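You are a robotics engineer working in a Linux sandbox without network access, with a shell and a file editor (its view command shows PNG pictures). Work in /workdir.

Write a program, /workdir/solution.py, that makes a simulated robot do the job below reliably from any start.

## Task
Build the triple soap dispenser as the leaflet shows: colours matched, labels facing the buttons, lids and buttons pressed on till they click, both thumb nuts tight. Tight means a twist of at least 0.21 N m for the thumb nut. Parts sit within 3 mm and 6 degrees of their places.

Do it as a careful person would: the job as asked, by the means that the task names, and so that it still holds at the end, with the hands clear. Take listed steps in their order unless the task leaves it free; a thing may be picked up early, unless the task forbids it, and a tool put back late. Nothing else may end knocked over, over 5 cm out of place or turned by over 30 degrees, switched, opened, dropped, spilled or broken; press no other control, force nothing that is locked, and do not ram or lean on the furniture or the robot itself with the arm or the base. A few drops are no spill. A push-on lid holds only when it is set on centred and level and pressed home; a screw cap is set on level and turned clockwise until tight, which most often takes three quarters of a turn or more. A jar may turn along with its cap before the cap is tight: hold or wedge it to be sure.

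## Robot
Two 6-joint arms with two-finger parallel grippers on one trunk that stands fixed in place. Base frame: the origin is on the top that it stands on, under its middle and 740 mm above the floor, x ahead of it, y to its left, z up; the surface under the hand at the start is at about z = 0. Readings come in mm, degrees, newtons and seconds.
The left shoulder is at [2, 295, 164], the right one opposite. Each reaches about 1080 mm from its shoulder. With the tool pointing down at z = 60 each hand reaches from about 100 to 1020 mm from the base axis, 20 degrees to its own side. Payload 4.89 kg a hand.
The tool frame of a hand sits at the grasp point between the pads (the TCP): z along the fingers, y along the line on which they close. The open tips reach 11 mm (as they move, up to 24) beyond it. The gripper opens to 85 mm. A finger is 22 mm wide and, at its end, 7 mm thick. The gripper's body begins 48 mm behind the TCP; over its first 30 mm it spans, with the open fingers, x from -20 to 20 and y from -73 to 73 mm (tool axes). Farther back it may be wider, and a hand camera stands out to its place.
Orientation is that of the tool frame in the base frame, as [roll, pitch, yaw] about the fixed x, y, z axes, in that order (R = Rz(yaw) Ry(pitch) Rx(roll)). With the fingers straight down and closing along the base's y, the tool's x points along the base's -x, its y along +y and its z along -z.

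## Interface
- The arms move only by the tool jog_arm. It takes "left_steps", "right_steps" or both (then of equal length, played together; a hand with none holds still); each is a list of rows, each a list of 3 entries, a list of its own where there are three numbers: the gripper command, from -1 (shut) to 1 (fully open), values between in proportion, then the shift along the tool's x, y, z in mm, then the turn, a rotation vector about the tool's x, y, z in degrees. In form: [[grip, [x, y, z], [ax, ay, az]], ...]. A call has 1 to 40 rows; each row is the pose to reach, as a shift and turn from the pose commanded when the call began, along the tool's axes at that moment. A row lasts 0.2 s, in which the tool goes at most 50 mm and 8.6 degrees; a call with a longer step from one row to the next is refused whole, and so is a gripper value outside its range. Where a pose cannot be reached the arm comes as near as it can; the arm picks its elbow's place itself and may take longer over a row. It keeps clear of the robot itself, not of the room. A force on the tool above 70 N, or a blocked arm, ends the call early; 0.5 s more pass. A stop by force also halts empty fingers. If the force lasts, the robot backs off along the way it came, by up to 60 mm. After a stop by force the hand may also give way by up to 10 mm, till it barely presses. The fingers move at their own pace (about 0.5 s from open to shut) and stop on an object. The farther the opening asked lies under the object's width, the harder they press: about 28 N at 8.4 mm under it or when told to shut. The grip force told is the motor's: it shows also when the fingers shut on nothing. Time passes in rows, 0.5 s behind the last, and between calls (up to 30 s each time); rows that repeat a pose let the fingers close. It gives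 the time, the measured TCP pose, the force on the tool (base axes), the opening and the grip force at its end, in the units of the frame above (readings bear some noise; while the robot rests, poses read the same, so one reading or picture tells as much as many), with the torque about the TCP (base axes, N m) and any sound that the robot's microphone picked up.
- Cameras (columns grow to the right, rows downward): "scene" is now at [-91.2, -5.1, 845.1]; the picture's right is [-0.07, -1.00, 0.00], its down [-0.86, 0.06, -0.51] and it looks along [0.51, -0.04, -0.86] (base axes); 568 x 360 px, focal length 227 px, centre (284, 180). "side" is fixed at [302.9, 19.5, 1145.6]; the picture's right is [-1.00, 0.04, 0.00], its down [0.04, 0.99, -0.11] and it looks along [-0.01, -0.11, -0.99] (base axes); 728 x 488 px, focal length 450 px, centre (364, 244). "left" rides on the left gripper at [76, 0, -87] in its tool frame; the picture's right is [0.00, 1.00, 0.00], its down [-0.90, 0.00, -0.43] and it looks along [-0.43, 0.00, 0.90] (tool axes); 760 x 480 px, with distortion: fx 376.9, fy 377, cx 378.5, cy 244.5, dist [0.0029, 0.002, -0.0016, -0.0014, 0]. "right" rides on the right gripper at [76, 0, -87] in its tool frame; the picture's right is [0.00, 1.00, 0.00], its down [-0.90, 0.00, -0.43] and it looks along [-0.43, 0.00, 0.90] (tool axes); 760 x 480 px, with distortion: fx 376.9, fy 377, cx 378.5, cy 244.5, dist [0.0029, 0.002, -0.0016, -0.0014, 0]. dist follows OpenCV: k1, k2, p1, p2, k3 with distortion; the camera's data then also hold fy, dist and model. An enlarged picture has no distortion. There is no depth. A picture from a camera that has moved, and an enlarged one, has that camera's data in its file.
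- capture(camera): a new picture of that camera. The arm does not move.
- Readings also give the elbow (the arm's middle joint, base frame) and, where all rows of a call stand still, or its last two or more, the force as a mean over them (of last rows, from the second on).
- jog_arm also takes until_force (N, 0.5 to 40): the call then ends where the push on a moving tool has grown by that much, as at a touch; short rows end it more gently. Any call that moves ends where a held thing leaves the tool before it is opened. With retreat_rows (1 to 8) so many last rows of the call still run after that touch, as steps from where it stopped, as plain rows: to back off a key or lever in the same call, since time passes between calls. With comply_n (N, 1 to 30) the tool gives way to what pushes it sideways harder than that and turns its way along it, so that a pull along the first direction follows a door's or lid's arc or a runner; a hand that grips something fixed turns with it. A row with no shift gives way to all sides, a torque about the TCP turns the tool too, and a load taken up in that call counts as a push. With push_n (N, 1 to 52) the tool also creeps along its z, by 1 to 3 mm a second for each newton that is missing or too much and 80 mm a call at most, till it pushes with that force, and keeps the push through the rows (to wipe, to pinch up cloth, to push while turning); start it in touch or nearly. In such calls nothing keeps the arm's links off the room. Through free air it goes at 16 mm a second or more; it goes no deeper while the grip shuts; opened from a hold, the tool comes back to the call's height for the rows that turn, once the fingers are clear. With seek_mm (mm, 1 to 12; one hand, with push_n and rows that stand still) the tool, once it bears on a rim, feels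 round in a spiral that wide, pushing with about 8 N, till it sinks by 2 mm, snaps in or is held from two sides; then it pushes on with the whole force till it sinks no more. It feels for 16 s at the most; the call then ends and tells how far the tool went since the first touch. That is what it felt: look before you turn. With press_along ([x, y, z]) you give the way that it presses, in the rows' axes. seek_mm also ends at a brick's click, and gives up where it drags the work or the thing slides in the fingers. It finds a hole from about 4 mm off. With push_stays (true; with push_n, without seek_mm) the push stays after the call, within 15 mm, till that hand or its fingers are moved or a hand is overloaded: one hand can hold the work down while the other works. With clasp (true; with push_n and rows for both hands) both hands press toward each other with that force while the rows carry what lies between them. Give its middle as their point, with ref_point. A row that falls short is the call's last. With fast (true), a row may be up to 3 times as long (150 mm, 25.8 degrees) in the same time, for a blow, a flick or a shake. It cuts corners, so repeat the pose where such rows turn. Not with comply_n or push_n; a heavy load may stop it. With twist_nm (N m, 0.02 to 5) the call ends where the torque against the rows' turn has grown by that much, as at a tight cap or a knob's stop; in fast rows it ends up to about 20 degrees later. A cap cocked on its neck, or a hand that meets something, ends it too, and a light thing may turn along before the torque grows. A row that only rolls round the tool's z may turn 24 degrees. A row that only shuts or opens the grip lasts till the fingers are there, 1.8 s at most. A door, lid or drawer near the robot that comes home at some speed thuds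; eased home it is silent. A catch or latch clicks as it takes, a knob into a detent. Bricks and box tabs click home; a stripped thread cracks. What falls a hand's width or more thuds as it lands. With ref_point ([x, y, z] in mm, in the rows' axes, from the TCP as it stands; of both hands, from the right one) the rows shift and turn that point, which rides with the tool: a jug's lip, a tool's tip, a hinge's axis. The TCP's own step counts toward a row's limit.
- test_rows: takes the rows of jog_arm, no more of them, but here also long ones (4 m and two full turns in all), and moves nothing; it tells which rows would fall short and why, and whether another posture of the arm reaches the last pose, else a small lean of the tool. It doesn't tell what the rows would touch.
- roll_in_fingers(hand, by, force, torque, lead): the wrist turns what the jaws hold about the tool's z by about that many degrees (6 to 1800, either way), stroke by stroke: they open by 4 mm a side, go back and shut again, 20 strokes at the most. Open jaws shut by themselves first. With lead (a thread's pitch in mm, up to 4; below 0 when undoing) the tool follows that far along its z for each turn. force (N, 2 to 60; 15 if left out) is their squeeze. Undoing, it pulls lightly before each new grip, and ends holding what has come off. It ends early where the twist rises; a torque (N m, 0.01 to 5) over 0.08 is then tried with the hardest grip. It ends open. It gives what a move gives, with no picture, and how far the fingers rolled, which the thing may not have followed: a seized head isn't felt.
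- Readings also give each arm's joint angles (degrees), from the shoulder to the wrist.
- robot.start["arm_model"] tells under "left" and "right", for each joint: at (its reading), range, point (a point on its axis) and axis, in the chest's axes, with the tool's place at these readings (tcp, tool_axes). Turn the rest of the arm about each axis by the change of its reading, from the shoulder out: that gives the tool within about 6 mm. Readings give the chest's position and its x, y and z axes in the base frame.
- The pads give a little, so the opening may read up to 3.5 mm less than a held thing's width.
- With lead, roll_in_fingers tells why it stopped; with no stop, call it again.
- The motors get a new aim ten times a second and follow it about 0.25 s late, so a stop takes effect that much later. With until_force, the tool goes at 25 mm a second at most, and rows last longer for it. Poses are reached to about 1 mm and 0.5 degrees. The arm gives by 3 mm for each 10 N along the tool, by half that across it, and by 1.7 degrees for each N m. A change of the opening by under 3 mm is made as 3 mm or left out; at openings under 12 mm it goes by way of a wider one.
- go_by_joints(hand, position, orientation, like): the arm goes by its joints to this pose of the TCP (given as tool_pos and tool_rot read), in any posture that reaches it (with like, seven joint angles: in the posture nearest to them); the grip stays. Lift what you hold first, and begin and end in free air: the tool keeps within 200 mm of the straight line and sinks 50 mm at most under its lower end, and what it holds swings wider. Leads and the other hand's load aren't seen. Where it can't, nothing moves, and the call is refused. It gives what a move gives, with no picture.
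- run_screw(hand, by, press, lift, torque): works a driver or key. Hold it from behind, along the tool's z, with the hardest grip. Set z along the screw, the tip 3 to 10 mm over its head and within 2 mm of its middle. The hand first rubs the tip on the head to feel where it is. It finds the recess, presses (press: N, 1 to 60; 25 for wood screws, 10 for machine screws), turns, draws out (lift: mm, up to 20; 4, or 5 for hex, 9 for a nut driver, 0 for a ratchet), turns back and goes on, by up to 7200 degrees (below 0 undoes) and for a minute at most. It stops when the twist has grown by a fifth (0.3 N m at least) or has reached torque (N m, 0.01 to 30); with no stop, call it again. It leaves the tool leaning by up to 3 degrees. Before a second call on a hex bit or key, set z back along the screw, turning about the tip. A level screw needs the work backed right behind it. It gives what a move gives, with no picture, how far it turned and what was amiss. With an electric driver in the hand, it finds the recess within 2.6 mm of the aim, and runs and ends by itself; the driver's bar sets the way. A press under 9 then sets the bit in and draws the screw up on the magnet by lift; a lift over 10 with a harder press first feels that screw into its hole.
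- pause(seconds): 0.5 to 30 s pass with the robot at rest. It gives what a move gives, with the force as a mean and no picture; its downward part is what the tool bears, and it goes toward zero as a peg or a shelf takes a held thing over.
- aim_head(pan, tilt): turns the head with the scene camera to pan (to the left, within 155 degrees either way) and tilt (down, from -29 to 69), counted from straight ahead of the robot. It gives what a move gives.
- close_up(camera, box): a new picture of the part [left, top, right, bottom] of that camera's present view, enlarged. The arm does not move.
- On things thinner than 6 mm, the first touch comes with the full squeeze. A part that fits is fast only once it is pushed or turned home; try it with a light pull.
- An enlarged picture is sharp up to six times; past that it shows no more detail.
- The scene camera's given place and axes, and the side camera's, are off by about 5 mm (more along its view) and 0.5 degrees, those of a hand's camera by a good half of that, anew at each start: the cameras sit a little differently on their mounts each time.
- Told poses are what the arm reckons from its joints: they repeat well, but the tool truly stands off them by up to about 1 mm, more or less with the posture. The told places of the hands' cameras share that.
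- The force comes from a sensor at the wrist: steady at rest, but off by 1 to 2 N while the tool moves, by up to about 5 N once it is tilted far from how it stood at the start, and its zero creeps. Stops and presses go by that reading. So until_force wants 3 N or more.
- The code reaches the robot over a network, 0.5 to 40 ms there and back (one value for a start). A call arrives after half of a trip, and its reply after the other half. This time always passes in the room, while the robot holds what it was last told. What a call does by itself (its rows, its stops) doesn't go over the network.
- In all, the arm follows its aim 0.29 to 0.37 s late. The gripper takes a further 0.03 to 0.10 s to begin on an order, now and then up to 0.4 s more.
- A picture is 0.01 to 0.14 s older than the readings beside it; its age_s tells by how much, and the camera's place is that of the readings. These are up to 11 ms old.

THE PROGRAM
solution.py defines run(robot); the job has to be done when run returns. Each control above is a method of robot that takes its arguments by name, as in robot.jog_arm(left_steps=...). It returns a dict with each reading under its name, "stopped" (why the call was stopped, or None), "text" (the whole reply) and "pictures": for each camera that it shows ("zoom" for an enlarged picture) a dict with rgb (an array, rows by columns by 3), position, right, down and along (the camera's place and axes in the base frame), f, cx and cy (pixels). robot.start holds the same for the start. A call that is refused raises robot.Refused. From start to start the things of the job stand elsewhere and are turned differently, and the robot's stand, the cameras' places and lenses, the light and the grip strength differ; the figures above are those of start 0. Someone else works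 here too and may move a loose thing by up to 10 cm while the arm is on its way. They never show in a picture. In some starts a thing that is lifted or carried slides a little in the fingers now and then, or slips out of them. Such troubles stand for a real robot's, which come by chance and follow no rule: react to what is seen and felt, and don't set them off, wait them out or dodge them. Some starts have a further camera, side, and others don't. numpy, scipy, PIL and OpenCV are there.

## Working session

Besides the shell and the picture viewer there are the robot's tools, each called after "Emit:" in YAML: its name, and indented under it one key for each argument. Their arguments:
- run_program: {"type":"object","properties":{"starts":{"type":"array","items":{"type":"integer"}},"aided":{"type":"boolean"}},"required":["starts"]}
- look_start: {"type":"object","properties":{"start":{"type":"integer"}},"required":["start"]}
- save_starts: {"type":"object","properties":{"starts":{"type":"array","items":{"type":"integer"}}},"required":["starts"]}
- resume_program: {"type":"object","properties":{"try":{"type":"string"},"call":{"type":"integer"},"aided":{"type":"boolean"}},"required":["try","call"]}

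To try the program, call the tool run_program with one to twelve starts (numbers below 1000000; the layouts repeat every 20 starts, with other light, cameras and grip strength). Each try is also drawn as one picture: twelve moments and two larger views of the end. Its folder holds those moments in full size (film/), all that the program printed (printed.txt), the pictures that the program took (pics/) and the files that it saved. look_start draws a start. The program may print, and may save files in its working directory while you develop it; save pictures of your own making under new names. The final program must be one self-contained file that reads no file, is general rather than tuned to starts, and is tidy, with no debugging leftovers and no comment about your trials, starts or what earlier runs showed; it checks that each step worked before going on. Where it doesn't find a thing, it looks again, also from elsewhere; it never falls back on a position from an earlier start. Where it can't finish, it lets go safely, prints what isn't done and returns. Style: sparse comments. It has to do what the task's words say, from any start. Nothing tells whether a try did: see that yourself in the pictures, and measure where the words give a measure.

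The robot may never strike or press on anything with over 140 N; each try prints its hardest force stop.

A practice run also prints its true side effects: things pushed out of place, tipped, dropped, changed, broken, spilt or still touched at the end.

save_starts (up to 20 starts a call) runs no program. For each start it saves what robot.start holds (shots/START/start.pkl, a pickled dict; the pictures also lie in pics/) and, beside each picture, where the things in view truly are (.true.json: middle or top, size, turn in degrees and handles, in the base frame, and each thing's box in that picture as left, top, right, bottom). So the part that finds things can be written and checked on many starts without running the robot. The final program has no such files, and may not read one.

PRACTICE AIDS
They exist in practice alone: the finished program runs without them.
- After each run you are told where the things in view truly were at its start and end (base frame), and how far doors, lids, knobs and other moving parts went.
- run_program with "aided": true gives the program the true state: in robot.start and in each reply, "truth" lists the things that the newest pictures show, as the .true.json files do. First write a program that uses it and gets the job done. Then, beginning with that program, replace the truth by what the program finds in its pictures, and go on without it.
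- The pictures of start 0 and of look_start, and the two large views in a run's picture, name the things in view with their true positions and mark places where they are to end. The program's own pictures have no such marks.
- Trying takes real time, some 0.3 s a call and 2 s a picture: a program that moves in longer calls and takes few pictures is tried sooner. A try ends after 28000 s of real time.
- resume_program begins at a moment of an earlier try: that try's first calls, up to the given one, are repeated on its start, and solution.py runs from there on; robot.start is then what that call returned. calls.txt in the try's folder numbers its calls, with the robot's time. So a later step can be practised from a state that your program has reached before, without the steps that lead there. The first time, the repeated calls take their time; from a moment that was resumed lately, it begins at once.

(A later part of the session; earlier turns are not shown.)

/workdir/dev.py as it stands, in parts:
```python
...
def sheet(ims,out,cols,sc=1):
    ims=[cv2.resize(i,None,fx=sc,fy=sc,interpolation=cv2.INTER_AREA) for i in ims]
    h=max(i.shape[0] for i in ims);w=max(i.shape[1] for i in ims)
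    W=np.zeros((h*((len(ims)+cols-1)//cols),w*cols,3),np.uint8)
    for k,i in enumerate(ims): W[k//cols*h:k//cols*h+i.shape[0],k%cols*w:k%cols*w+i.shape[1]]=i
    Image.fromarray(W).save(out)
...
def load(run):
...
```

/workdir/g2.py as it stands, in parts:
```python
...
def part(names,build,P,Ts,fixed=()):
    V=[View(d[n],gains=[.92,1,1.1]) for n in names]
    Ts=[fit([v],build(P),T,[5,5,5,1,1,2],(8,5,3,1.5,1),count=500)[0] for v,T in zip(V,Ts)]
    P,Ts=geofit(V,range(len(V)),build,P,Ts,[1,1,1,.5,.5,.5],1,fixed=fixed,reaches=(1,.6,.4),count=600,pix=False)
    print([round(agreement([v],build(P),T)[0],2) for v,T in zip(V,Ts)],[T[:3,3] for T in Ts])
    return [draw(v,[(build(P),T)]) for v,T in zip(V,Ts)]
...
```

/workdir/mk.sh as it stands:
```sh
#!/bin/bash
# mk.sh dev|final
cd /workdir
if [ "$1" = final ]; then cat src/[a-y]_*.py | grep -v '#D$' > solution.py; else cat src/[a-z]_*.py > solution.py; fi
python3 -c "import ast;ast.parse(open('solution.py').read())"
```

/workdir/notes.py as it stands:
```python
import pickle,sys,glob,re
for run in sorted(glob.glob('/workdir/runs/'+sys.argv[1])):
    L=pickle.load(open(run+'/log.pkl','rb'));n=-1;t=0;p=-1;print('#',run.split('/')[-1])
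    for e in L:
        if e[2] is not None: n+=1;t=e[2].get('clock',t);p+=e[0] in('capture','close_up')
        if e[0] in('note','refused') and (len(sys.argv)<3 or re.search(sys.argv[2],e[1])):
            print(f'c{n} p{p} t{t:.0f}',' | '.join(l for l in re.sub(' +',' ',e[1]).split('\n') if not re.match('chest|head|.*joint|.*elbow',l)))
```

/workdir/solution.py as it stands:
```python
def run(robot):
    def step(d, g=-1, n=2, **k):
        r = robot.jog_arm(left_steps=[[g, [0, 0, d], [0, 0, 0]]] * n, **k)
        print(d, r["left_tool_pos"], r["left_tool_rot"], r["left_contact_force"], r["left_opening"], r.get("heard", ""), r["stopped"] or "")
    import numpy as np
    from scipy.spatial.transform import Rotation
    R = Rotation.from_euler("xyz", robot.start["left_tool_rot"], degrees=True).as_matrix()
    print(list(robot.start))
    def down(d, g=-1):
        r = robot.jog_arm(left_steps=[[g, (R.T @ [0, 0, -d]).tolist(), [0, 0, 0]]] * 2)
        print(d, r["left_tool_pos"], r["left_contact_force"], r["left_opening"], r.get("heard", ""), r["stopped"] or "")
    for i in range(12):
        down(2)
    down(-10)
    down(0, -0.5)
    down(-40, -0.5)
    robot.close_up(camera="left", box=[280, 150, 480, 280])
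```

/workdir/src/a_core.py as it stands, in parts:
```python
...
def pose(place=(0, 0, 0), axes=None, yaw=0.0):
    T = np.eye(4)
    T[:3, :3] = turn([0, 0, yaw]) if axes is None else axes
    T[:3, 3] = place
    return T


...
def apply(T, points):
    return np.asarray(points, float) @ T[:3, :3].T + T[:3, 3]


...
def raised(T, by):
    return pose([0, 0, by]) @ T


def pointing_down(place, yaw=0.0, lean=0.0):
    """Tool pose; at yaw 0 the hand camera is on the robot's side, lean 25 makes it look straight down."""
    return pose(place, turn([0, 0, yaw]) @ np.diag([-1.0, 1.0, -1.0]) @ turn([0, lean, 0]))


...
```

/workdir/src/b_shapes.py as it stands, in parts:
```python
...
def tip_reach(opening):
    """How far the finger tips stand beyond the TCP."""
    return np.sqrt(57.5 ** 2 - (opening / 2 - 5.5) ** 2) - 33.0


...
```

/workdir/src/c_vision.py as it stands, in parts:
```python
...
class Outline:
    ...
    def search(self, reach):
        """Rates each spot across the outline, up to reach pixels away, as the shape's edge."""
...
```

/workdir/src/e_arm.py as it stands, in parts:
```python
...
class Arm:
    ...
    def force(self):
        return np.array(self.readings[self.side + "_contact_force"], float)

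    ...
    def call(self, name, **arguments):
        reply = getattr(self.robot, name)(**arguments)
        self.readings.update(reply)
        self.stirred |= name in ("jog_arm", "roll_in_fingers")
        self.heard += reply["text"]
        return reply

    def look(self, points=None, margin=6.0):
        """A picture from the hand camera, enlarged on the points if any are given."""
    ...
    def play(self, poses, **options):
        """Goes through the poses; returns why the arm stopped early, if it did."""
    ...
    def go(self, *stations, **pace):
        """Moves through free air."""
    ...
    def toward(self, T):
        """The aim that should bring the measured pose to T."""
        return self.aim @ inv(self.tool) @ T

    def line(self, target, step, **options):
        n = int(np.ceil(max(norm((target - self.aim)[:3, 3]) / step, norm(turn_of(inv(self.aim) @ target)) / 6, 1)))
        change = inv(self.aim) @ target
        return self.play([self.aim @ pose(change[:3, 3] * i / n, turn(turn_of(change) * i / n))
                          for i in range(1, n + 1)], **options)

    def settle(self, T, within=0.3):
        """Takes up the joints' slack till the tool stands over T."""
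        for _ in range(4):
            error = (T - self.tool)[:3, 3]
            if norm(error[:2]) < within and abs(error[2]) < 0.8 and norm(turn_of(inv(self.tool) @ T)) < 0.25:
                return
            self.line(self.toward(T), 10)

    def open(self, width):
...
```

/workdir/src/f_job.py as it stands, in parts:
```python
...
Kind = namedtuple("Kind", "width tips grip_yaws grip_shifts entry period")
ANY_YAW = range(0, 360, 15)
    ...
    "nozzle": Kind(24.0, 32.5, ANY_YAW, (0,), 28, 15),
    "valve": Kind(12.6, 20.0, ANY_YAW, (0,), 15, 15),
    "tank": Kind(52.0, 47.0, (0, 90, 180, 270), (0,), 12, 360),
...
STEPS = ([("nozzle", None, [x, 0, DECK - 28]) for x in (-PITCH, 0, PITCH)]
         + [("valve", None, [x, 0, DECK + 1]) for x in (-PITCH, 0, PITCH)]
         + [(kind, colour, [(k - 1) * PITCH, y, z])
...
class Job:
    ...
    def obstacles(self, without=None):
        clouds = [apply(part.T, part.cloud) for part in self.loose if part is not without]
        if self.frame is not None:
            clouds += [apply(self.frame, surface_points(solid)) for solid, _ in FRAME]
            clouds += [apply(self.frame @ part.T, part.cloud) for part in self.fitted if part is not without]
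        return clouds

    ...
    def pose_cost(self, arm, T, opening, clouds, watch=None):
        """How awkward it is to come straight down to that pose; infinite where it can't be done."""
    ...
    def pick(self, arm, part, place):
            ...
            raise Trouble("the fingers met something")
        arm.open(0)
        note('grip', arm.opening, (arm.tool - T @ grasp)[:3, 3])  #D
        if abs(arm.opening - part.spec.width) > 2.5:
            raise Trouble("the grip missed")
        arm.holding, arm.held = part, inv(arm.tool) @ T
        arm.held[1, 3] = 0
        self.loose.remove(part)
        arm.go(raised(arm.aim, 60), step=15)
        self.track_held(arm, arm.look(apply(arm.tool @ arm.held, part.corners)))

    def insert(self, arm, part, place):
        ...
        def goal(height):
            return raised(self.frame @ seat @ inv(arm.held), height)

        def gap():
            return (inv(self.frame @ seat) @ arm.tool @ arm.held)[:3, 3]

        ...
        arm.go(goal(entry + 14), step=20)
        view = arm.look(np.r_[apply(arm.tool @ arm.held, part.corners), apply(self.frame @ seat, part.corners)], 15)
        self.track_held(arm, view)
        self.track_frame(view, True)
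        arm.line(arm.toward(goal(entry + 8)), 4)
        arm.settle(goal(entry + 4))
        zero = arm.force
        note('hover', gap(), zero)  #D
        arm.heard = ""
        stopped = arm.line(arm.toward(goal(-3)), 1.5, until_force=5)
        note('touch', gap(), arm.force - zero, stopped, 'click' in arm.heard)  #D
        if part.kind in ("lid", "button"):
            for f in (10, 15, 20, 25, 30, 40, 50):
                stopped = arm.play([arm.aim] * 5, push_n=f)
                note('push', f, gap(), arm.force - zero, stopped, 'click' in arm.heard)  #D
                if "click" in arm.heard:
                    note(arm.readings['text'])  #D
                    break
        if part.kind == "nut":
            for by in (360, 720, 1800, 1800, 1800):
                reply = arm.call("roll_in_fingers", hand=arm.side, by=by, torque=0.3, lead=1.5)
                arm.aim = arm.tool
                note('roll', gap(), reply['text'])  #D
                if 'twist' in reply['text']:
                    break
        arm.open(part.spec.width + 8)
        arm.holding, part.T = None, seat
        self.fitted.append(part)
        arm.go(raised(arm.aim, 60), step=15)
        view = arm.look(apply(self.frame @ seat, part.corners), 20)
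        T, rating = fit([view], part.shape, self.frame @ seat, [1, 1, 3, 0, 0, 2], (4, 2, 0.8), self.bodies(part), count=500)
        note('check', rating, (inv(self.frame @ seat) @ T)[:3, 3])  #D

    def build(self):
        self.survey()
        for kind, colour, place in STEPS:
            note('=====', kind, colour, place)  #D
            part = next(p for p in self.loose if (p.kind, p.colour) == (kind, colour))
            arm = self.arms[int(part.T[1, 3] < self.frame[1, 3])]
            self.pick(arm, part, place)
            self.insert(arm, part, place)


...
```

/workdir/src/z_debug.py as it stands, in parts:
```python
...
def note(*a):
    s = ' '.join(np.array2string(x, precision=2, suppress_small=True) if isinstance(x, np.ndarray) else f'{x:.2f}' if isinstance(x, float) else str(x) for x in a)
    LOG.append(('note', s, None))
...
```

Emit:
resume_program:
  try: "runs/008_start13"
  call: 124
  aided: true

```text
start 13: the program ran to its end; ended at 193 s after 16 calls; force stops 0; side effects: none; picture: runs/009_start13/film.png
truly, at the start (base frame, mm): dispenser frame middle [381.0, 19.0, 97.0], turned 32.0 degrees; dispenser nozzle middle [369.0, 405.0, 26.0], turned -92.0 degrees; rubber valve middle [284.0, 407.0, 20.0], turned -92.0 degrees; soap tank middle [466.0, 316.0, 40.0], turned -92.0 degrees; dispenser nozzle middle [366.0, 319.0, 26.0], turned -92.0 degrees; rubber valve middle [281.0, 321.0, 20.0], turned -92.0 degrees; soap tank middle [464.0, 230.0, 40.0], turned -92.0 degrees; dispenser nozzle middle [364.0, 233.0, 26.0], turned -92.0 degrees; rubber valve middle [279.0, 235.0, 20.0], turned -92.0 degrees; soap tank middle [469.0, 402.0, 40.0], turned -92.0 degrees; lock bar middle [489.0, -256.0, 17.0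], turned -86.0 degrees; tank lid middle [421.0, -347.0, 16.0], turned -86.0 degrees; push button middle [344.0, -353.0, 17.0], turned -86.0 degrees; tank lid middle [407.0, -176.0, 16.0], turned -86.0 degrees; push button middle [337.0, -268.0, 17.0], turned -86.0 degrees; tank lid middle [414.0, -262.0, 16.0], turned -86.0 degrees
truly, at the end (base frame, mm): dispenser frame middle [381.0, 19.0, 97.0], turned 32.0 degrees; dispenser nozzle middle [321.0, -18.0, 72.0], turned 135.0 degrees; rubber valve middle [284.0, 407.0, 20.0], turned -92.0 degrees; soap tank middle [466.0, 316.0, 40.0], turned -92.0 degrees; dispenser nozzle middle [440.0, 55.0, 72.0], turned -105.0 degrees; rubber valve middle [281.0, 321.0, 20.0], turned -92.0 degrees; soap tank middle [464.0, 230.0, 40.0], turned -92.0 degrees; dispenser nozzle middle [381.0, 18.0, 72.0], turned -88.0 degrees; rubber valve middle [321.0, -18.0, 92.0], turned -75.0 degrees; soap tank middle [469.0, 402.0, 40.0], turned -92.0 degrees; lock bar middle [489.0, -256.0, 17.0], turned -86.0 degrees; tank lid middle [421.0, -347.0, 16.0], turned -86.0 degrees; push button middle [344.0, -353.0, 17.0], turned -86.0 degrees; tank lid middle [407.0, -176.0, 16.0], turned -86.0 degrees; push button middle [337.0, -268.0, 17.0], turned -86.0 degrees; tank lid middle [414.0, -262.0, 16.0], turned -86.0 degrees
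['stopped', 'text', 'clock', 'left_tool_pos', 'left_tool_rot', 'left_contact_force', 'left_ft_torque', 'left_opening', 'left_grasp_force', 'left_joint angles', 'left_elbow', 'right_tool_pos', 'right_tool_rot', 'right_contact_force', 'right_ft_torque', 'right_opening', 'right_grasp_force', 'right_joint angles', 'right_elbow', "left joints allow a turn about the tool's z of", 'chest position', 'chest axes', 'stopped in row 9 (left hand)', 'truth', 'pictures', 'arm_model']
2 [321.9, -18.7, 133.4] [0.3, 0.8, 4.7] 12.5  
2 [321.9, -18.3, 132.5] [-0.8, -0.6, 7.7] 12.5  
2 [321.9, -18.4, 131.2] [-2.1, 1.6, 9.9] 12.5  
2 [322.1, -18.6, 130.9] [-2.9, 2.7, 14.4] 12.5  
2 [322.3, -18.4, 128.7] [-2.2, -0.5, 13.4] 12.5  
2 [322.1, -18.3, 127.4] [-2.3, -0.4, 14.9] 12.5  
2 [322.2, -18.5, 125.2] [-2.2, 0.1, 15.4] 12.5  
2 [322.2, -19.1, 122.9] [-0.6, 1.6, 15.2] 12.5  
2 [322.0, -18.7, 121.1] [-2.0, -0.1, 15.0] 12.5  
2 [321.9, -18.4, 120.2] [-0.8, -0.5, 18.7] 12.5  
2 [322.0, -18.4, 120.2] [-4.2, 0.2, 23.6] 12.5  
2 [321.9, -18.5, 120.1] [-2.6, 1.2, 27.9] 12.5  
-10 [321.3, -18.1, 120.5] [-1.2, 0.1, 4.1] 12.5  
0 [321.4, -18.1, 119.1] [-0.6, 0.0, 0.3] 21.1  
-40 [321.8, -17.5, 159.3] [-0.6, -0.3, -0.1] 21.1
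```

```bash
cd /workdir && python3 - <<'E'
s=open('src/f_job.py').read()
a=s.index('        arm.heard = ""\n')
b=s.index('        if part.kind == "nut":')
s=s[:a]+'''        stopped = arm.line(arm.toward(goal(-3)), 1.5, until_force=5)
        note('touch', gap(), arm.force - zero, bool(stopped))  #D
        for _ in range(20):
            if arm.force[2] - zero[2] > (25 if part.kind == "valve" else 6):
                break
            arm.play([raised(arm.aim, -1.5)])
            note('more', gap(), arm.force - zero, arm.heard)  #D
'''+s[b:]
s=s.replace('''        arm.go(raised(arm.aim, 60), step=15)
        view = arm.look(apply(self.frame @ seat, part.corners), 20)''','''        arm.go(raised(arm.aim, 45), step=15)
        if part.kind in ("lid", "button", "valve"):
            self.press(arm, part)
        view = arm.look(apply(self.frame @ seat, part.corners), 20)''')
s=s.replace('''        arm.open(part.spec.width + 8)
''','''        arm.play([raised(arm.aim, max(0, 0.4 * (arm.force - zero)[2] - 1))])
        arm.open(part.spec.width + 8)
''')
s=s.replace('''    def build(self):''','''    def press(self, arm, part):
        top, clouds = part.corners[:, 2].max(), self.obstacles(part)
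        T = min((self.frame @ part.T @ pointing_down([0, 0, top + tip_reach(0)], yaw) @ pose([shift, 0, 0])
                 for yaw in part.spec.grip_yaws for shift in part.spec.grip_shifts), key=lambda T: self.pose_cost(arm, T, 0, clouds))
        arm.grip = -1
        arm.go(raised(T, 25))
        arm.settle(raised(T, 6), 0.5)
        zero, arm.heard = arm.force, ""
        arm.line(arm.toward(raised(T, -4)), 1.5, until_force=5)
        note('top', (inv(T) @ arm.tool)[:3, 3], arm.opening)  #D
        for _ in range(15):
            arm.play([raised(arm.aim, -2)])
            note('press', (inv(T) @ arm.tool)[:3, 3], arm.force - zero, arm.heard)  #D
            if arm.heard or (arm.force - zero)[2] > (30 if part.kind == "valve" else 55):
                break
        arm.go(raised(T, 45), step=15)

    def build(self):''')
s=s.replace('[x, 0, DECK + 1]','[x, 0, DECK - 1]').replace('Kind(12.6, 20.0, ANY_YAW, (0,), 15, 15)','Kind(12.6, 21.5, ANY_YAW, (0,), 16, 15)')
s=s.replace('''                if 'twist' in reply['text']:
                    break''','''                if 'twist' in reply['text'] or 'tight' in reply['text']:
                    break''')
open('src/f_job.py','w').write(s)
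s=open('src/e_arm.py').read()
s=s.replace('self.heard += reply["text"]','self.heard += reply.get("heard", "")')
open('src/e_arm.py','w').write(s)
E
./mk.sh dev
```

```text
(no output)
```

Emit:
run_program:
  starts: [13,33,53]
  aided: true

```text
start 13: the program ran to its end; ended at 734 s after 607 calls; force stops 0; side effects: none; picture: runs/010_start13/film.png
truly, at the start (base frame, mm): dispenser frame middle [381.0, 19.0, 97.0], turned 32.0 degrees; dispenser nozzle middle [369.0, 405.0, 26.0], turned -92.0 degrees; rubber valve middle [284.0, 407.0, 20.0], turned -92.0 degrees; soap tank middle [466.0, 316.0, 40.0], turned -92.0 degrees; dispenser nozzle middle [366.0, 319.0, 26.0], turned -92.0 degrees; rubber valve middle [281.0, 321.0, 20.0], turned -92.0 degrees; soap tank middle [464.0, 230.0, 40.0], turned -92.0 degrees; dispenser nozzle middle [364.0, 233.0, 26.0], turned -92.0 degrees; rubber valve middle [279.0, 235.0, 20.0], turned -92.0 degrees; soap tank middle [469.0, 402.0, 40.0], turned -92.0 degrees; lock bar middle [489.0, -256.0, 17.0], turned -86.0 degrees; tank lid middle [421.0, -347.0, 16.0], turned -86.0 degrees; push button middle [344.0, -353.0, 17.0], turned -86.0 degrees; tank lid middle [407.0, -176.0, 16.0], turned -86.0 degrees; push button middle [337.0, -268.0, 17.0], turned -86.0 degrees; tank lid middle [414.0, -262.0, 16.0], turned -86.0 degrees
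truly, at the end (base frame, mm): dispenser frame middle [381.0, 19.0, 97.0], turned 32.0 degrees; dispenser nozzle middle [321.0, -18.0, 72.0], turned 135.0 degrees; rubber valve middle [321.0, -18.0, 92.0], turned -134.0 degrees; soap tank middle [322.0, -18.0, 114.0], turned 32.0 degrees; dispenser nozzle middle [441.0, 55.0, 72.0], turned -104.0 degrees; rubber valve middle [441.0, 55.0, 91.0], turned -119.0 degrees; soap tank middle [382.0, 19.0, 114.0], turned 32.0 degrees; dispenser nozzle middle [381.0, 19.0, 72.0], turned -89.0 degrees; rubber valve middle [382.0, 19.0, 92.0], turned -120.0 degrees; soap tank middle [440.0, 55.0, 114.0], turned 32.0 degrees; lock bar middle [489.0, -256.0, 17.0], turned -86.0 degrees; tank lid middle [322.0, -18.0, 156.0], turned -58.0 degrees; push button middle [346.0, -58.0, 91.0], turned 32.0 degrees; tank lid middle [382.0, 19.0, 156.0], turned -58.0 degrees; push button middle [406.0, -21.0, 91.0], turned 31.0 degrees; tank lid middle [440.0, 55.0, 156.0], turned -58.0 degrees
CRASH Trouble('the part is not where it was')
real 734 cpu 41

start 33: the program ran to its end; ended at 755 s after 620 calls; force stops 0; side effects: none; picture: runs/010_start33/film.png
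truly, at the start (base frame, mm): dispenser frame middle [381.0, 19.0, 97.0], turned 32.0 degrees; dispenser nozzle middle [369.0, 405.0, 26.0], turned -92.0 degrees; rubber valve middle [284.0, 407.0, 20.0], turned -92.0 degrees; soap tank middle [466.0, 316.0, 40.0], turned -92.0 degrees; dispenser nozzle middle [366.0, 319.0, 26.0], turned -92.0 degrees; rubber valve middle [281.0, 321.0, 20.0], turned -92.0 degrees; soap tank middle [464.0, 230.0, 40.0], turned -92.0 degrees; dispenser nozzle middle [364.0, 233.0, 26.0], turned -92.0 degrees; rubber valve middle [279.0, 235.0, 20.0], turned -92.0 degrees; soap tank middle [468.0, 402.0, 40.0], turned -92.0 degrees; lock bar middle [489.0, -256.0, 17.0], turned -86.0 degrees; tank lid middle [421.0, -347.0, 16.0], turned -86.0 degrees; push button middle [344.0, -353.0, 17.0], turned -86.0 degrees; tank lid middle [407.0, -176.0, 16.0], turned -86.0 degrees; push button middle [337.0, -268.0, 17.0], turned -86.0 degrees; tank lid middle [414.0, -262.0, 16.0], turned -86.0 degrees
truly, at the end (base frame, mm): dispenser frame middle [381.0, 19.0, 97.0], turned 32.0 degrees; dispenser nozzle middle [321.0, -18.0, 72.0], turned -121.0 degrees; rubber valve middle [322.0, -19.0, 91.0], turned -150.0 degrees; soap tank middle [322.0, -18.0, 114.0], turned 32.0 degrees; dispenser nozzle middle [441.0, 55.0, 72.0], turned 165.0 degrees; rubber valve middle [382.0, 18.0, 91.0], turned -165.0 degrees; soap tank middle [381.0, 18.0, 114.0], turned 32.0 degrees; dispenser nozzle middle [381.0, 18.0, 72.0], turned -90.0 degrees; rubber valve middle [442.0, 55.0, 92.0], turned -60.0 degrees; soap tank middle [440.0, 55.0, 114.0], turned 32.0 degrees; lock bar middle [489.0, -256.0, 17.0], turned -86.0 degrees; tank lid middle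 [322.0, -18.0, 156.0], turned -58.0 degrees; push button middle [346.0, -58.0, 91.0], turned 32.0 degrees; tank lid middle [381.0, 18.0, 156.0], turned -58.0 degrees; push button middle [406.0, -21.0, 91.0], turned 32.0 degrees; tank lid middle [440.0, 55.0, 156.0], turned -58.0 degrees
CRASH Trouble('the part is not where it was')
real 783 cpu 41

start 53: the program ran to its end; ended at 774 s after 615 calls; force stops 0; side effects: none; picture: runs/010_start53/film.png
truly, at the start (base frame, mm): dispenser frame middle [381.0, 19.0, 97.0], turned 32.0 degrees; dispenser nozzle middle [369.0, 405.0, 26.0], turned -92.0 degrees; rubber valve middle [284.0, 407.0, 20.0], turned -92.0 degrees; soap tank middle [466.0, 316.0, 40.0], turned -92.0 degrees; dispenser nozzle middle [366.0, 319.0, 26.0], turned -92.0 degrees; rubber valve middle [281.0, 321.0, 20.0], turned -92.0 degrees; soap tank middle [464.0, 230.0, 40.0], turned -92.0 degrees; dispenser nozzle middle [364.0, 233.0, 26.0], turned -92.0 degrees; rubber valve middle [279.0, 235.0, 20.0], turned -92.0 degrees; soap tank middle [468.0, 402.0, 40.0], turned -92.0 degrees; lock bar middle [489.0, -256.0, 17.0], turned -86.0 degrees; tank lid middle [421.0, -347.0, 16.0], turned -86.0 degrees; push button middle [344.0, -353.0, 17.0], turned -86.0 degrees; tank lid middle [407.0, -176.0, 16.0], turned -86.0 degrees; push button middle [337.0, -268.0, 17.0], turned -86.0 degrees; tank lid middle [414.0, -262.0, 16.0], turned -86.0 degrees
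truly, at the end (base frame, mm): dispenser frame middle [381.0, 19.0, 97.0], turned 32.0 degrees; dispenser nozzle middle [321.0, -18.0, 72.0], turned 135.0 degrees; rubber valve middle [381.0, 19.0, 92.0], turned -150.0 degrees; soap tank middle [321.0, -18.0, 114.0], turned 32.0 degrees; dispenser nozzle middle [441.0, 55.0, 72.0], turned -104.0 degrees; rubber valve middle [441.0, 54.0, 92.0], turned -120.0 degrees; soap tank middle [381.0, 19.0, 114.0], turned 32.0 degrees; dispenser nozzle middle [381.0, 19.0, 72.0], turned -89.0 degrees; rubber valve middle [321.0, -19.0, 91.0], turned 165.0 degrees; soap tank middle [440.0, 56.0, 114.0], turned 32.0 degrees; lock bar middle [489.0, -256.0, 17.0], turned -86.0 degrees; tank lid middle [321.0, -18.0, 156.0], turned -58.0 degrees; push button middle [346.0, -58.0, 91.0], turned 32.0 degrees; tank lid middle [381.0, 19.0, 156.0], turned -58.0 degrees; push button middle [405.0, -21.0, 91.0], turned 33.0 degrees; tank lid middle [440.0, 56.0, 156.0], turned -58.0 degrees
CRASH Trouble('the part is not where it was')
real 766 cpu 40
```

```bash
cd /workdir && cat > brief.py <<'E'
import pickle,sys,glob,re
# last line of each run of equal tags
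for run in sorted(glob.glob('/workdir/runs/'+sys.argv[1])):
    L=pickle.load(open(run+'/log.pkl','rb'));print('#',run[-12:]);n=-1;out=[]
    for e in L:
        n+=e[2] is not None
        if e[0]=='note' and re.search(sys.argv[2],e[1]):
            t=re.sub(r'\[ ','[',re.sub(' +',' ',e[1]));t=re.sub(r'(\.\d)\d',r'\1',t);tag=t.split()[0]
            if out and out[-1][0]==tag: out[-1]=(tag,t,n)
            else: out.append((tag,t,n))
    print(''.join((f'\nc{n} '+t[6:].split('[')[0] if tag=='=====' else ' | '+t) for tag,t,n in out))
E
python3 brief.py '010*' '===|touch|more|^top|^press' | grep -v nozzle; python3 notes.py '010*' | grep -B2 CRASH | cut -c1-150
```

```text
# /010_start13

c108 valve None  | touch [0.6 0.4 13.4] [0.3 0.6 0.4] True | more [1.4 0.1 -1.9] [-2.3 4.6 30.3]  | top [-0.0 -0.3 1.9] 0.0 | press [-0.4 -0.6 3.2] [-5.2 4. 31.6] 
c164 valve None  | touch [0.5 -0.0 14.6 ] [-0.2 0. 0.8] True | more [1.3 0. -0.6] [-2.4 2.4 29.7]  | top [-0.1 -0.3 1.2] 0.0 | press [-1.1 -0.2 2.7] [-7.3 5.1 31.9] 
c227 valve None  | touch [-0.2 -0.8 15.3] [0.2 0.1 0.4] True | more [0.6 -0.4 0.1] [-2.8 3.8 25.5]  | top [0.2 0.0 0.9] 0.0 | press [-0.5 -0.7 2.2] [-6.5 5.3 31.5] 
c283 tank yellow  | touch [-0.5 -0.4 0.2] [-0.2 -0.3 1.5] True | more [-0.5 -0.5 0.0] [-1.2 0. 8.5] 
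c320 tank red  | touch [-0.0 0.3 0.4 ] [-0.1 0.5 0.9] True | more [-0.0 0.1 0.3 ] [-0.5 1.9 8.3] 
c356 tank blue  | touch [-0.0 0.1 0.6] [0.5 -0.4 1.6] True | more [-0.1 0.0 0.4] [-0.4 0.2 7.8] 
c392 lid yellow  | touch [0.1 -0.0 1.2] [-0.1 0.1 0.9] True | more [0.3 -0.0 1.1] [-1.1 -1. 7.7]  | top [0.3 0.2 -0.7] 0.0 | press [-0.0 0.2 0.5] [-4.6 -5. 22.8] snap
c435 lid red  | touch [0.1 -0.1 0.8] [0.4 0.4 1.3] True | more [0.3 -0.0 0.7] [-0.2 -0.4 7.8] snap | top [-0.0 0.3 -0.6] 0.0 | press [-0.2 0.2 0.8] [-4.3 -5.1 26.7] snap
c479 lid blue  | touch [0.8 0.3 1.2] [0.2 0.5 1.3] True | more [1.3 0.3 0.8] [1. 0.8 6.7] snap | top [-0.4 0.2 -0.7] 0.0 | press [-0.8 0.3 0.7] [-3.9 -3.3 20.3] snap
c521 button yellow  | touch [-0.1 -0.4 13.9] [-0.2 0.1 0. ] True | more [0.0 -0.7 13.6] [-1.5 -0.9 8.1] snap | top [0.0 -0.1 -0.7] 0.0 | press [-0.2 -0.5 0.4] [-2.7 -2.6 13.7] snap
c560 button red  | touch [-0.0 -0.3 13.9] [-0.2 1.1 0.7] True | more [-0.0 -1.0 13.4] [-2.4 3.7 9.8] snap | top [0.0 -0.5 -0.9] 0.0 | press [0.3 -0.2 0.3] [-5. -4.3 22.4] snap
c603 button blue 
# /010_start33

c112 valve None  | touch [0.3 -0.0 14.0] [0.3 -1.5 0.1] True | more [0.8 0.3 -1.0] [-5.8 4.4 30.2]  | top [-0.0 -0.0 1.8] 0.0 | press [-0.2 -0.6 3.3] [-4. 3.3 31.1] 
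c175 valve None  | touch [0.3 0.2 10.7] [-0.1 1.3 0.3] True | more [0.5 0.9 -1.2] [-0.7 5.2 26.7]  | top [0.0 -0.5 2.2 ] 0.0 | press [-0.3 -0.0 3.5 ] [-5. 4.4 31.1] 
c233 valve None  | touch [0.2 0.1 13.6] [1.1 0.3 0.3] True | more [0.8 -0.7 -1.5] [-4.8 1.7 28.1]  | top [0.2 0.3 1.5] 0.0 | press [-0.2 0.2 3.1] [-7. 4.1 35.7] 
c294 tank yellow  | touch [0.7 -0.2 0.9] [0. 1.1 0.5] True | more [0.6 -0.3 0.7] [-1.3 1.1 7.5] 
c331 tank red  | touch [-0.4 0.1 6.4] [-0.4 1.5 -0.4] True | more [-0.6 0.3 0.2] [0.7 1.1 6.4] 
c371 tank blue  | touch [0.8 -0.1 0.0] [-0.4 -0.3 1. ] True | more [0.8 -0.3 -0.0] [-1.5 1.6 8. ] 
c404 lid yellow  | touch [-0.1 -0.4 0.8] [0.2 0. 0.4] True | more [0.1 -0.4 0.7] [-0.2 -0.9 7.4]  | top [-0.4 0.1 -0.2] 0.0 | press [-0.5 0.4 1.1] [-4.8 -3.9 23.7] snap
c446 lid red  | touch [0.1 0.2 1.1] [0. -0.5 0.6] True | more [-0.2 0.0 1.0] [-0.7 -0.8 7.3] snap | top [-0.5 0.3 -0.3] 0.0 | press [-0.3 0.3 0.6] [-1.3 -1. 16.2] snap
c490 lid blue  | touch [-0.0 -0.5 1.8 ] [0. 0.3 2.7] True | more [0.2 -0.6 0.7 ] [0.1 0.1 7.5] snap | top [-0.0 -0.1 -0.8] 0.0 | press [-0.1 -0.0 0.5] [-2.6 -3. 16.6] snap
c534 button yellow  | touch [-0.6 -0.4 13.2] [-0.5 0.2 0.1] True | more [-0.5 -0.5 13.0] [-2.3 -1.2 7.6] snap | top [0.4 0.0 -0.9 ] 0.0 | press [0.3 -0.2 0.3 ] [-3.8 -7.6 22.4] snap
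c576 button red  | touch [-0.4 -0.5 13.1] [0.5 0.4 0.6] True | more [-0.4 -0.5 13.0] [-2.9 2.2 7.4] snap | top [0.6 -0.3 -1.1] 0.0 | press [0.3 0.0 0.0] [-3.1 -4. 13.5] snap
c616 button blue 
# /010_start53

c109 valve None  | touch [0.1 -0. 14.6] [-0.1 -0.4 0.4] True | more [0.3 0.6 -0.3] [-4.6 4.4 26.7]  | top [-0.1 -0.2 1.5] 0.0 | press [-0.2 -0.7 2.6] [-4.9 2.8 32. ] 
c170 valve None  | touch [0.0 -0.1 12.7] [-0.4 -0.2 0.3] True | more [0.7 0.9 -2.2] [-2.5 4.5 26.9]  | top [0.5 0.0 1.9 ] 0.0 | press [-0.3 0.0 3.6 ] [-4.3 6.9 31.8] 
c233 valve None  | touch [0.6 -0.1 13.4] [0.5 0.1 1. ] True | more [1.0 0.1 -1.2] [-6.3 3.8 25.3]  | top [-0.2 -0.0 2.0] 0.0 | press [-0.7 -0.2 3.3] [-6.6 4.6 31.8] 
c295 tank yellow  | touch [-0.0 -0.4 -0.0] [0.1 -0.2 1.3] True | more [0.0 -0.4 -0.1] [-0.9 -0.2 8.5] 
c332 tank red  | touch [0.5 -0.0 11.6] [0.1 0.5 1.3] True | more [0.5 0.0 11.6] [-0.7 1.4 8.2] 
c365 tank blue  | touch [0.1 0.2 0.5] [-0.5 -0.5 1.2] True | more [0.1 0.4 0.3] [-2. -0.3 7.5] 
c401 lid yellow  | touch [0.6 -0.5 1.5] [0. -0.3 1.6] True | more [0.6 -0.5 1.3] [0.8 -1.2 8.1]  | top [-0.4 -0.3 -1.0] 0.0 | press [-0.5 -0.1 0.1] [-1.6 -3.9 18. ] snap
c446 lid red  | touch [0.0 -0.0 1.6] [0.2 -0.5 1. ] True | more [0.3 0.0 1.5] [0.1 -1.3 7.2] snap | top [-0.4 -0.3 -1.1] 0.0 | press [-0.2 -0.8 0.4] [-1. -3.2 22.2] snap
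c490 lid blue  | touch [0.3 -0.0 1.5] [-0.3 -0.1 1.3] True | more [0.7 -0.1 1.2] [-0.6 -0.2 7.1] snap | top [0.1 0.1 -1.3] 0.0 | press [-0.1 -0.1 -0.1] [-4.3 -2.1 20.5] snap
c532 button yellow  | touch [-0.4 -1.0 14.2 ] [0.1 0.4 1. ] True | more [-0.2 -0.9 14.2 ] [-1.9 2.9 7.4] snap | top [-0.4 -0.5 -1.6] 0.0 | press [-0.2 -0.3 -0.2] [-3.3 -2.9 13.8] snap
c570 button red  | touch [0.1 -0.1 14.9] [-0.4 1.7 1.4] True | more [0.0 -0.4 14.6] [-1.4 2. 7.6] snap | top [-0.4 0.0 -1.4] 0.0 | press [-0.2 0.1 -0.1] [-6.3 -3.2 19. ] snap
c611 button blue 
c603 p76 t726 plan 40.39 15.54 116.69
c607 p77 t734 seen 0.29 [ 329.61 -182.05 4.18] 94.50 moved [ 0.88 -0.56 0.29]
c607 p77 t734 CRASH Traceback (most recent call last): |  File "solution.py", line 1147, in run |  try: _run(_Rec(robot)) |  ~~~~^^^^^^^^^^^^^ |  File
--
c616 p76 t748 plan 40.38 15.29 117.27
c620 p77 t755 seen 0.29 [ 329.79 -181.76 4. ] 94.43 moved [0.24 0.05 0.15]
c620 p77 t755 CRASH Traceback (most recent call last): |  File "solution.py", line 1147, in run |  try: _run(_Rec(robot)) |  ~~~~^^^^^^^^^^^^^ |  File
--
c611 p76 t767 plan 40.37 15.18 118.76
c615 p77 t774 seen 0.28 [ 329.62 -181.62 3.97] 94.60 moved [-0.64 -1.44 0.09]
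c615 p77 t774 CRASH Traceback (most recent call last): |  File "solution.py", line 1147, in run |  try: _run(_Rec(robot)) |  ~~~~^^^^^^^^^^^^^ |  File
```

```bash
cd /workdir && python3 notes.py '010_start53' 'frame True' | cut -c1-70; python3 notes.py '010_start53' 'held|seen' | tail -9; python3 - <<'E'
exec(open('dev.py').read())
L,P=load('010_start53')
print({t['name']:t['size'] for t in L[0][2]['truth']})
sheet([np.array(Image.open(P[i][2]['file']).convert('RGB'))[::-1,::-1] for i in (72,73,75,77)],'/tmp/a.png',2,0.9)
E
```

```text
# 010_start53
c33 p7 t52 frame True 0.74 [380.96 18.78 -0.24] 31.73 moved [-0.83 -0.
c66 p12 t96 frame True 0.69 [381.2 18.69 -0.06] 31.80 moved [ 0.51 -0.
c99 p17 t139 frame True 0.66 [381.12 18.51 0.01] 31.68 moved [ 0.46 -0
c128 p22 t180 frame True 0.73 [381.2 18.51 -0.16] 31.54 moved [-0.3 -0
c192 p27 t254 frame True 0.74 [380.86 18.49 0.66] 31.66 moved [-0.26 -
c253 p32 t323 frame True 0.67 [381.08 18.32 0.37] 31.85 moved [ 0.54 -
c319 p38 t402 frame True 0.72 [381.03 18.93 0.39] 31.72 moved [-0.52 0
c352 p44 t449 frame True 0.70 [381.67 18.84 -0.66] 31.80 moved [ 0.57 
c388 p50 t497 frame True 0.70 [381.27 18.73 -0.23] 31.63 moved [ 0.6 -
c422 p55 t541 frame True 0.60 [380.27 19.37 -0.06] 31.91 moved [-0.51 
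c465 p60 t590 frame True 0.61 [380.52 19.2 0.04] 31.78 moved [-0.13 -0
c510 p65 t642 frame True 0.55 [380.97 19.5 -0.27] 31.67 moved [ 0.52 0
c549 p70 t691 frame True 0.68 [380.46 17.05 -0.49] 31.70 moved [ 0.66 
c590 p75 t743 frame True 0.64 [380.3 17.04 -0.55] 31.71 moved [ 0.33 -
c536 p67 t673 seen 0.86 [ 344.01 -352.89 3.7 ] 94.53 moved [ 0.05 -1.49 -0.13]
c543 p68 t681 held 0.84 [-3.71 0.57 32.08] moved [-0.35 0.57 0.07] [ 0. -0.42 0.06]
c546 p69 t688 held 0.87 [-3.94 0.18 32.13] moved [-0.22 -0.39 0.06] [-0. -0.49 0.07]
c549 p70 t691 held 0.69 [-3.69 0.23 32.01] moved [ 0.24 0.05 -0.12] [ 0. -0.46 -0.09]
c574 p72 t722 seen 0.80 [ 337.37 -267.01 3.54] 94.48 moved [ 0.79 -1.44 -0.21]
c584 p73 t734 held 0.74 [-3.66 -0.15 32.57] moved [-0.3 -0.15 0.22] [ 0. -0.48 -0.16]
c587 p74 t740 held 0.78 [-3.9 -0.35 32.63] moved [-0.24 -0.2 0.06] [ 0. -0.32 -0.03]
c590 p75 t743 held 0.68 [-3.75 -0.34 32.69] moved [0.15 0.01 0.06] [-0. -0.02 0.01]
c615 p77 t774 seen 0.28 [ 329.62 -181.62 3.97] 94.60 moved [-0.64 -1.44 0.09]
{'dispenser frame': [250.0, 126.0, 195.0], 'dispenser nozzle': [32.0, 32.0, 43.0], 'rubber valve': [15.0, 15.0, 31.0], 'soap tank': [52.0, 52.0, 72.0], 'lock bar': [246.0, 26.0, 8.0], 'tank lid': [52.0, 52.0, 24.0], 'push button': [40.0, 14.0, 25.0]}
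```

View /tmp/a.png

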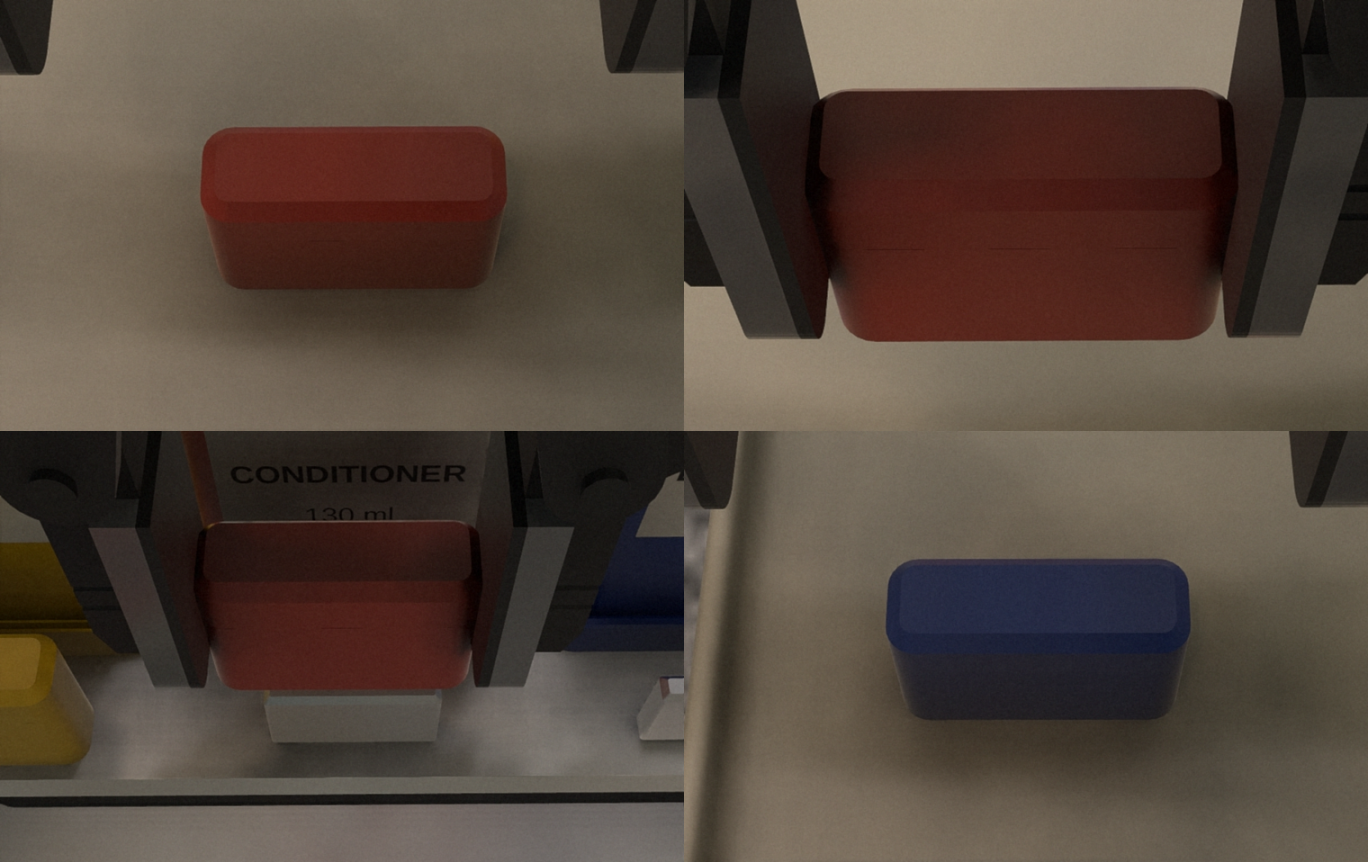

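```bash
cd /workdir && python3 - <<'E'
import pickle,numpy as np
L=pickle.load(open('runs/010_start53/log.pkl','rb'))
C=[e for e in L if e[2] is not None]
for i in range(131,171):
    r=C[i][2]
    v=[(t['name'][-6:],t['centre'][2]) for t in r.get('truth',[]) if np.hypot(t['centre'][0]-321,t['centre'][1]+18)<8]
    print(i,C[i][0][:3],r.get('left_tool_pos'),r.get('left_tool_rot'),r.get('left_contact_force'),r.get('left_opening'),v)
E
```

```text
131 jog [321.9, -17.7, 143.4] [-180.0, -0.3, 61.7] [0.6, -0.6, -0.1] 12.5 [('nozzle', 72.0), (' valve', 112.0)]
132 jog [321.9, -17.9, 143.3] [-179.9, -0.3, 61.7] [0.6, -0.6, 0.0] 12.5 [('nozzle', 72.0), (' valve', 112.0)]
133 jog [321.8, -17.9, 143.3] [179.6, -0.6, 61.7] [0.8, -0.1, 0.2] 12.5 [('nozzle', 72.0), (' valve', 112.0)]
134 jog [321.5, -18.2, 137.8] [179.6, -0.6, 61.7] [0.7, -0.5, 0.6] 12.5 [('nozzle', 72.0), (' valve', 107.0)]
135 jog [321.5, -18.2, 137.7] [179.7, -0.6, 61.7] [0.2, 0.2, 2.6] 12.5 [('nozzle', 72.0), (' valve', 107.0)]
136 jog [321.6, -18.2, 137.6] [179.7, -0.6, 61.7] [-0.9, 1.3, 7.6] 12.5 [('nozzle', 72.0), (' valve', 107.0)]
137 jog [321.9, -18.0, 135.8] [179.7, -0.6, 61.7] [1.3, -0.2, 2.4] 12.5 [('nozzle', 72.0), (' valve', 105.0)]
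138 jog [321.8, -18.1, 135.0] [179.5, -0.7, 61.8] [2.0, 0.7, 6.6] 12.5 [('nozzle', 72.0), (' valve', 104.0)]
139 jog [321.8, -18.4, 133.3] [179.6, -0.6, 61.7] [-0.2, 0.5, 8.4] 12.5 [('nozzle', 72.0), (' valve', 102.0)]
140 jog [321.7, -18.4, 133.3] [179.5, -0.7, 61.8] [1.5, 1.1, 9.7] 12.5 [('nozzle', 72.0), (' valve', 102.0)]
141 jog [322.2, -18.3, 131.3] [179.6, -0.6, 61.7] [-0.5, 1.3, 10.4] 12.5 [('nozzle', 72.0), (' valve', 100.0)]
142 jog [322.0, -18.3, 131.0] [179.4, -0.7, 61.8] [0.9, 1.8, 11.6] 12.5 [('nozzle', 72.0), (' valve', 100.0)]
143 jog [321.9, -18.3, 128.8] [179.4, -0.7, 61.8] [0.7, 1.7, 12.0] 12.5 [('nozzle', 72.0), (' valve', 98.0)]
144 jog [322.0, -18.5, 127.1] [179.6, -0.6, 61.7] [-0.8, 1.5, 11.5] 12.5 [('nozzle', 72.0), (' valve', 96.0)]
145 jog [321.9, -18.4, 125.5] [179.5, -0.7, 61.8] [0.6, 1.4, 11.6] 12.5 [('nozzle', 72.0), (' valve', 94.0)]
146 jog [321.9, -18.4, 124.1] [179.5, -0.7, 61.8] [1.5, 1.2, 11.2] 12.5 [('nozzle', 72.0), (' valve', 93.0)]
147 jog [322.0, -18.2, 123.0] [179.6, -0.6, 61.7] [-0.8, 0.8, 11.4] 12.5 [('nozzle', 72.0), (' valve', 92.0)]
148 jog [321.9, -18.3, 122.8] [179.5, -0.6, 61.8] [0.5, 2.4, 16.1] 12.5 [('nozzle', 72.0), (' valve', 92.0)]
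149 jog [322.0, -18.3, 122.8] [179.6, -0.5, 61.7] [-2.5, 2.6, 19.3] 12.5 [('nozzle', 72.0), (' valve', 92.0)]
150 jog [322.0, -18.3, 122.8] [179.5, -0.6, 61.7] [-1.0, 4.2, 24.0] 12.5 [('nozzle', 71.0), (' valve', 92.0)]
151 jog [322.1, -18.4, 122.8] [179.5, -0.5, 61.7] [-3.8, 4.3, 26.9] 12.5 [('nozzle', 71.0), (' valve', 92.0)]
152 jog [321.2, -17.9, 122.6] [179.5, -0.5, 61.8] [-0.1, 0.4, 4.5] 12.5 [('nozzle', 72.0), (' valve', 92.0)]
153 jog [321.3, -17.8, 121.4] [179.6, -0.5, 61.8] [0.3, -0.5, 0.2] 21.1 [('nozzle', 72.0), (' valve', 92.0)]
154 jog [321.2, -17.9, 166.7] [179.6, -0.5, 61.8] [-0.3, -0.3, -0.4] 21.1 [('nozzle', 72.0), (' valve', 92.0)]
155 jog [321.4, -18.6, 157.0] [-179.8, -0.1, -163.1] [-0.5, 0.2, -0.6] 0.0 [('nozzle', 72.0), (' valve', 92.0)]
156 jog [321.3, -17.5, 138.3] [-179.8, -0.1, -163.6] [0.4, -0.1, 0.1] 0.0 [('nozzle', 72.0), (' valve', 92.0)]
157 jog [322.1, -18.1, 138.0] [179.7, 0.0, -163.2] [-0.2, -0.5, 0.0] 0.0 [('nozzle', 72.0), (' valve', 92.0)]
158 jog [321.5, -18.4, 138.2] [-179.8, -0.1, -163.7] [-0.1, -0.3, -0.1] 0.0 [('nozzle', 72.0), (' valve', 92.0)]
159 jog [321.5, -17.4, 138.2] [-179.8, -0.1, -163.6] [-0.2, -0.4, 0.2] 0.0 [('nozzle', 72.0), (' valve', 92.0)]
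160 jog [321.7, -18.3, 130.5] [179.7, 0.0, -163.2] [0.1, -0.5, 1.3] 0.0 [('nozzle', 72.0), (' valve', 92.0)]
161 jog [321.6, -18.3, 130.4] [179.7, 0.0, -163.2] [-0.8, 0.2, 5.3] 0.0 [('nozzle', 72.0), (' valve', 92.0)]
162 jog [321.9, -18.5, 130.3] [179.7, 0.0, -163.2] [-1.1, 1.0, 10.2] 0.0 [('nozzle', 72.0), (' valve', 91.0)]
163 jog [321.9, -18.7, 129.9] [179.7, 0.0, -163.2] [-2.4, 1.8, 14.1] 0.0 [('nozzle', 72.0), (' valve', 91.0)]
164 jog [321.9, -18.4, 129.7] [179.9, 0.0, -163.2] [-2.4, 0.8, 17.2] 0.0 [('nozzle', 72.0), (' valve', 91.0)]
165 jog [322.0, -18.7, 129.5] [179.8, 0.0, -163.2] [-3.3, 2.6, 22.1] 0.0 [('nozzle', 71.0), (' valve', 91.0)]
166 jog [321.9, -18.8, 129.5] [179.9, 0.0, -163.2] [-4.3, 1.9, 27.2] 0.0 [('nozzle', 71.0), (' valve', 91.0)]
167 jog [322.0, -18.8, 129.4] [179.9, 0.0, -163.2] [-5.1, 2.4, 32.2] 0.0 [('nozzle', 71.0), (' valve', 91.0)]
168 jog [321.2, -17.9, 176.9] [179.8, 0.0, -163.6] [0.2, -0.5, -0.8] 0.0 [('nozzle', 72.0), (' valve', 91.0)]
169 pau [321.2, -18.0, 176.8] [179.8, 0.0, -163.6] [-0.1, -0.3, -0.5] 0.0 [('nozzle', 72.0), (' valve', 91.0)]
170 clo None None None None [('nozzle', 72.0), (' valve', 91.0)]
```

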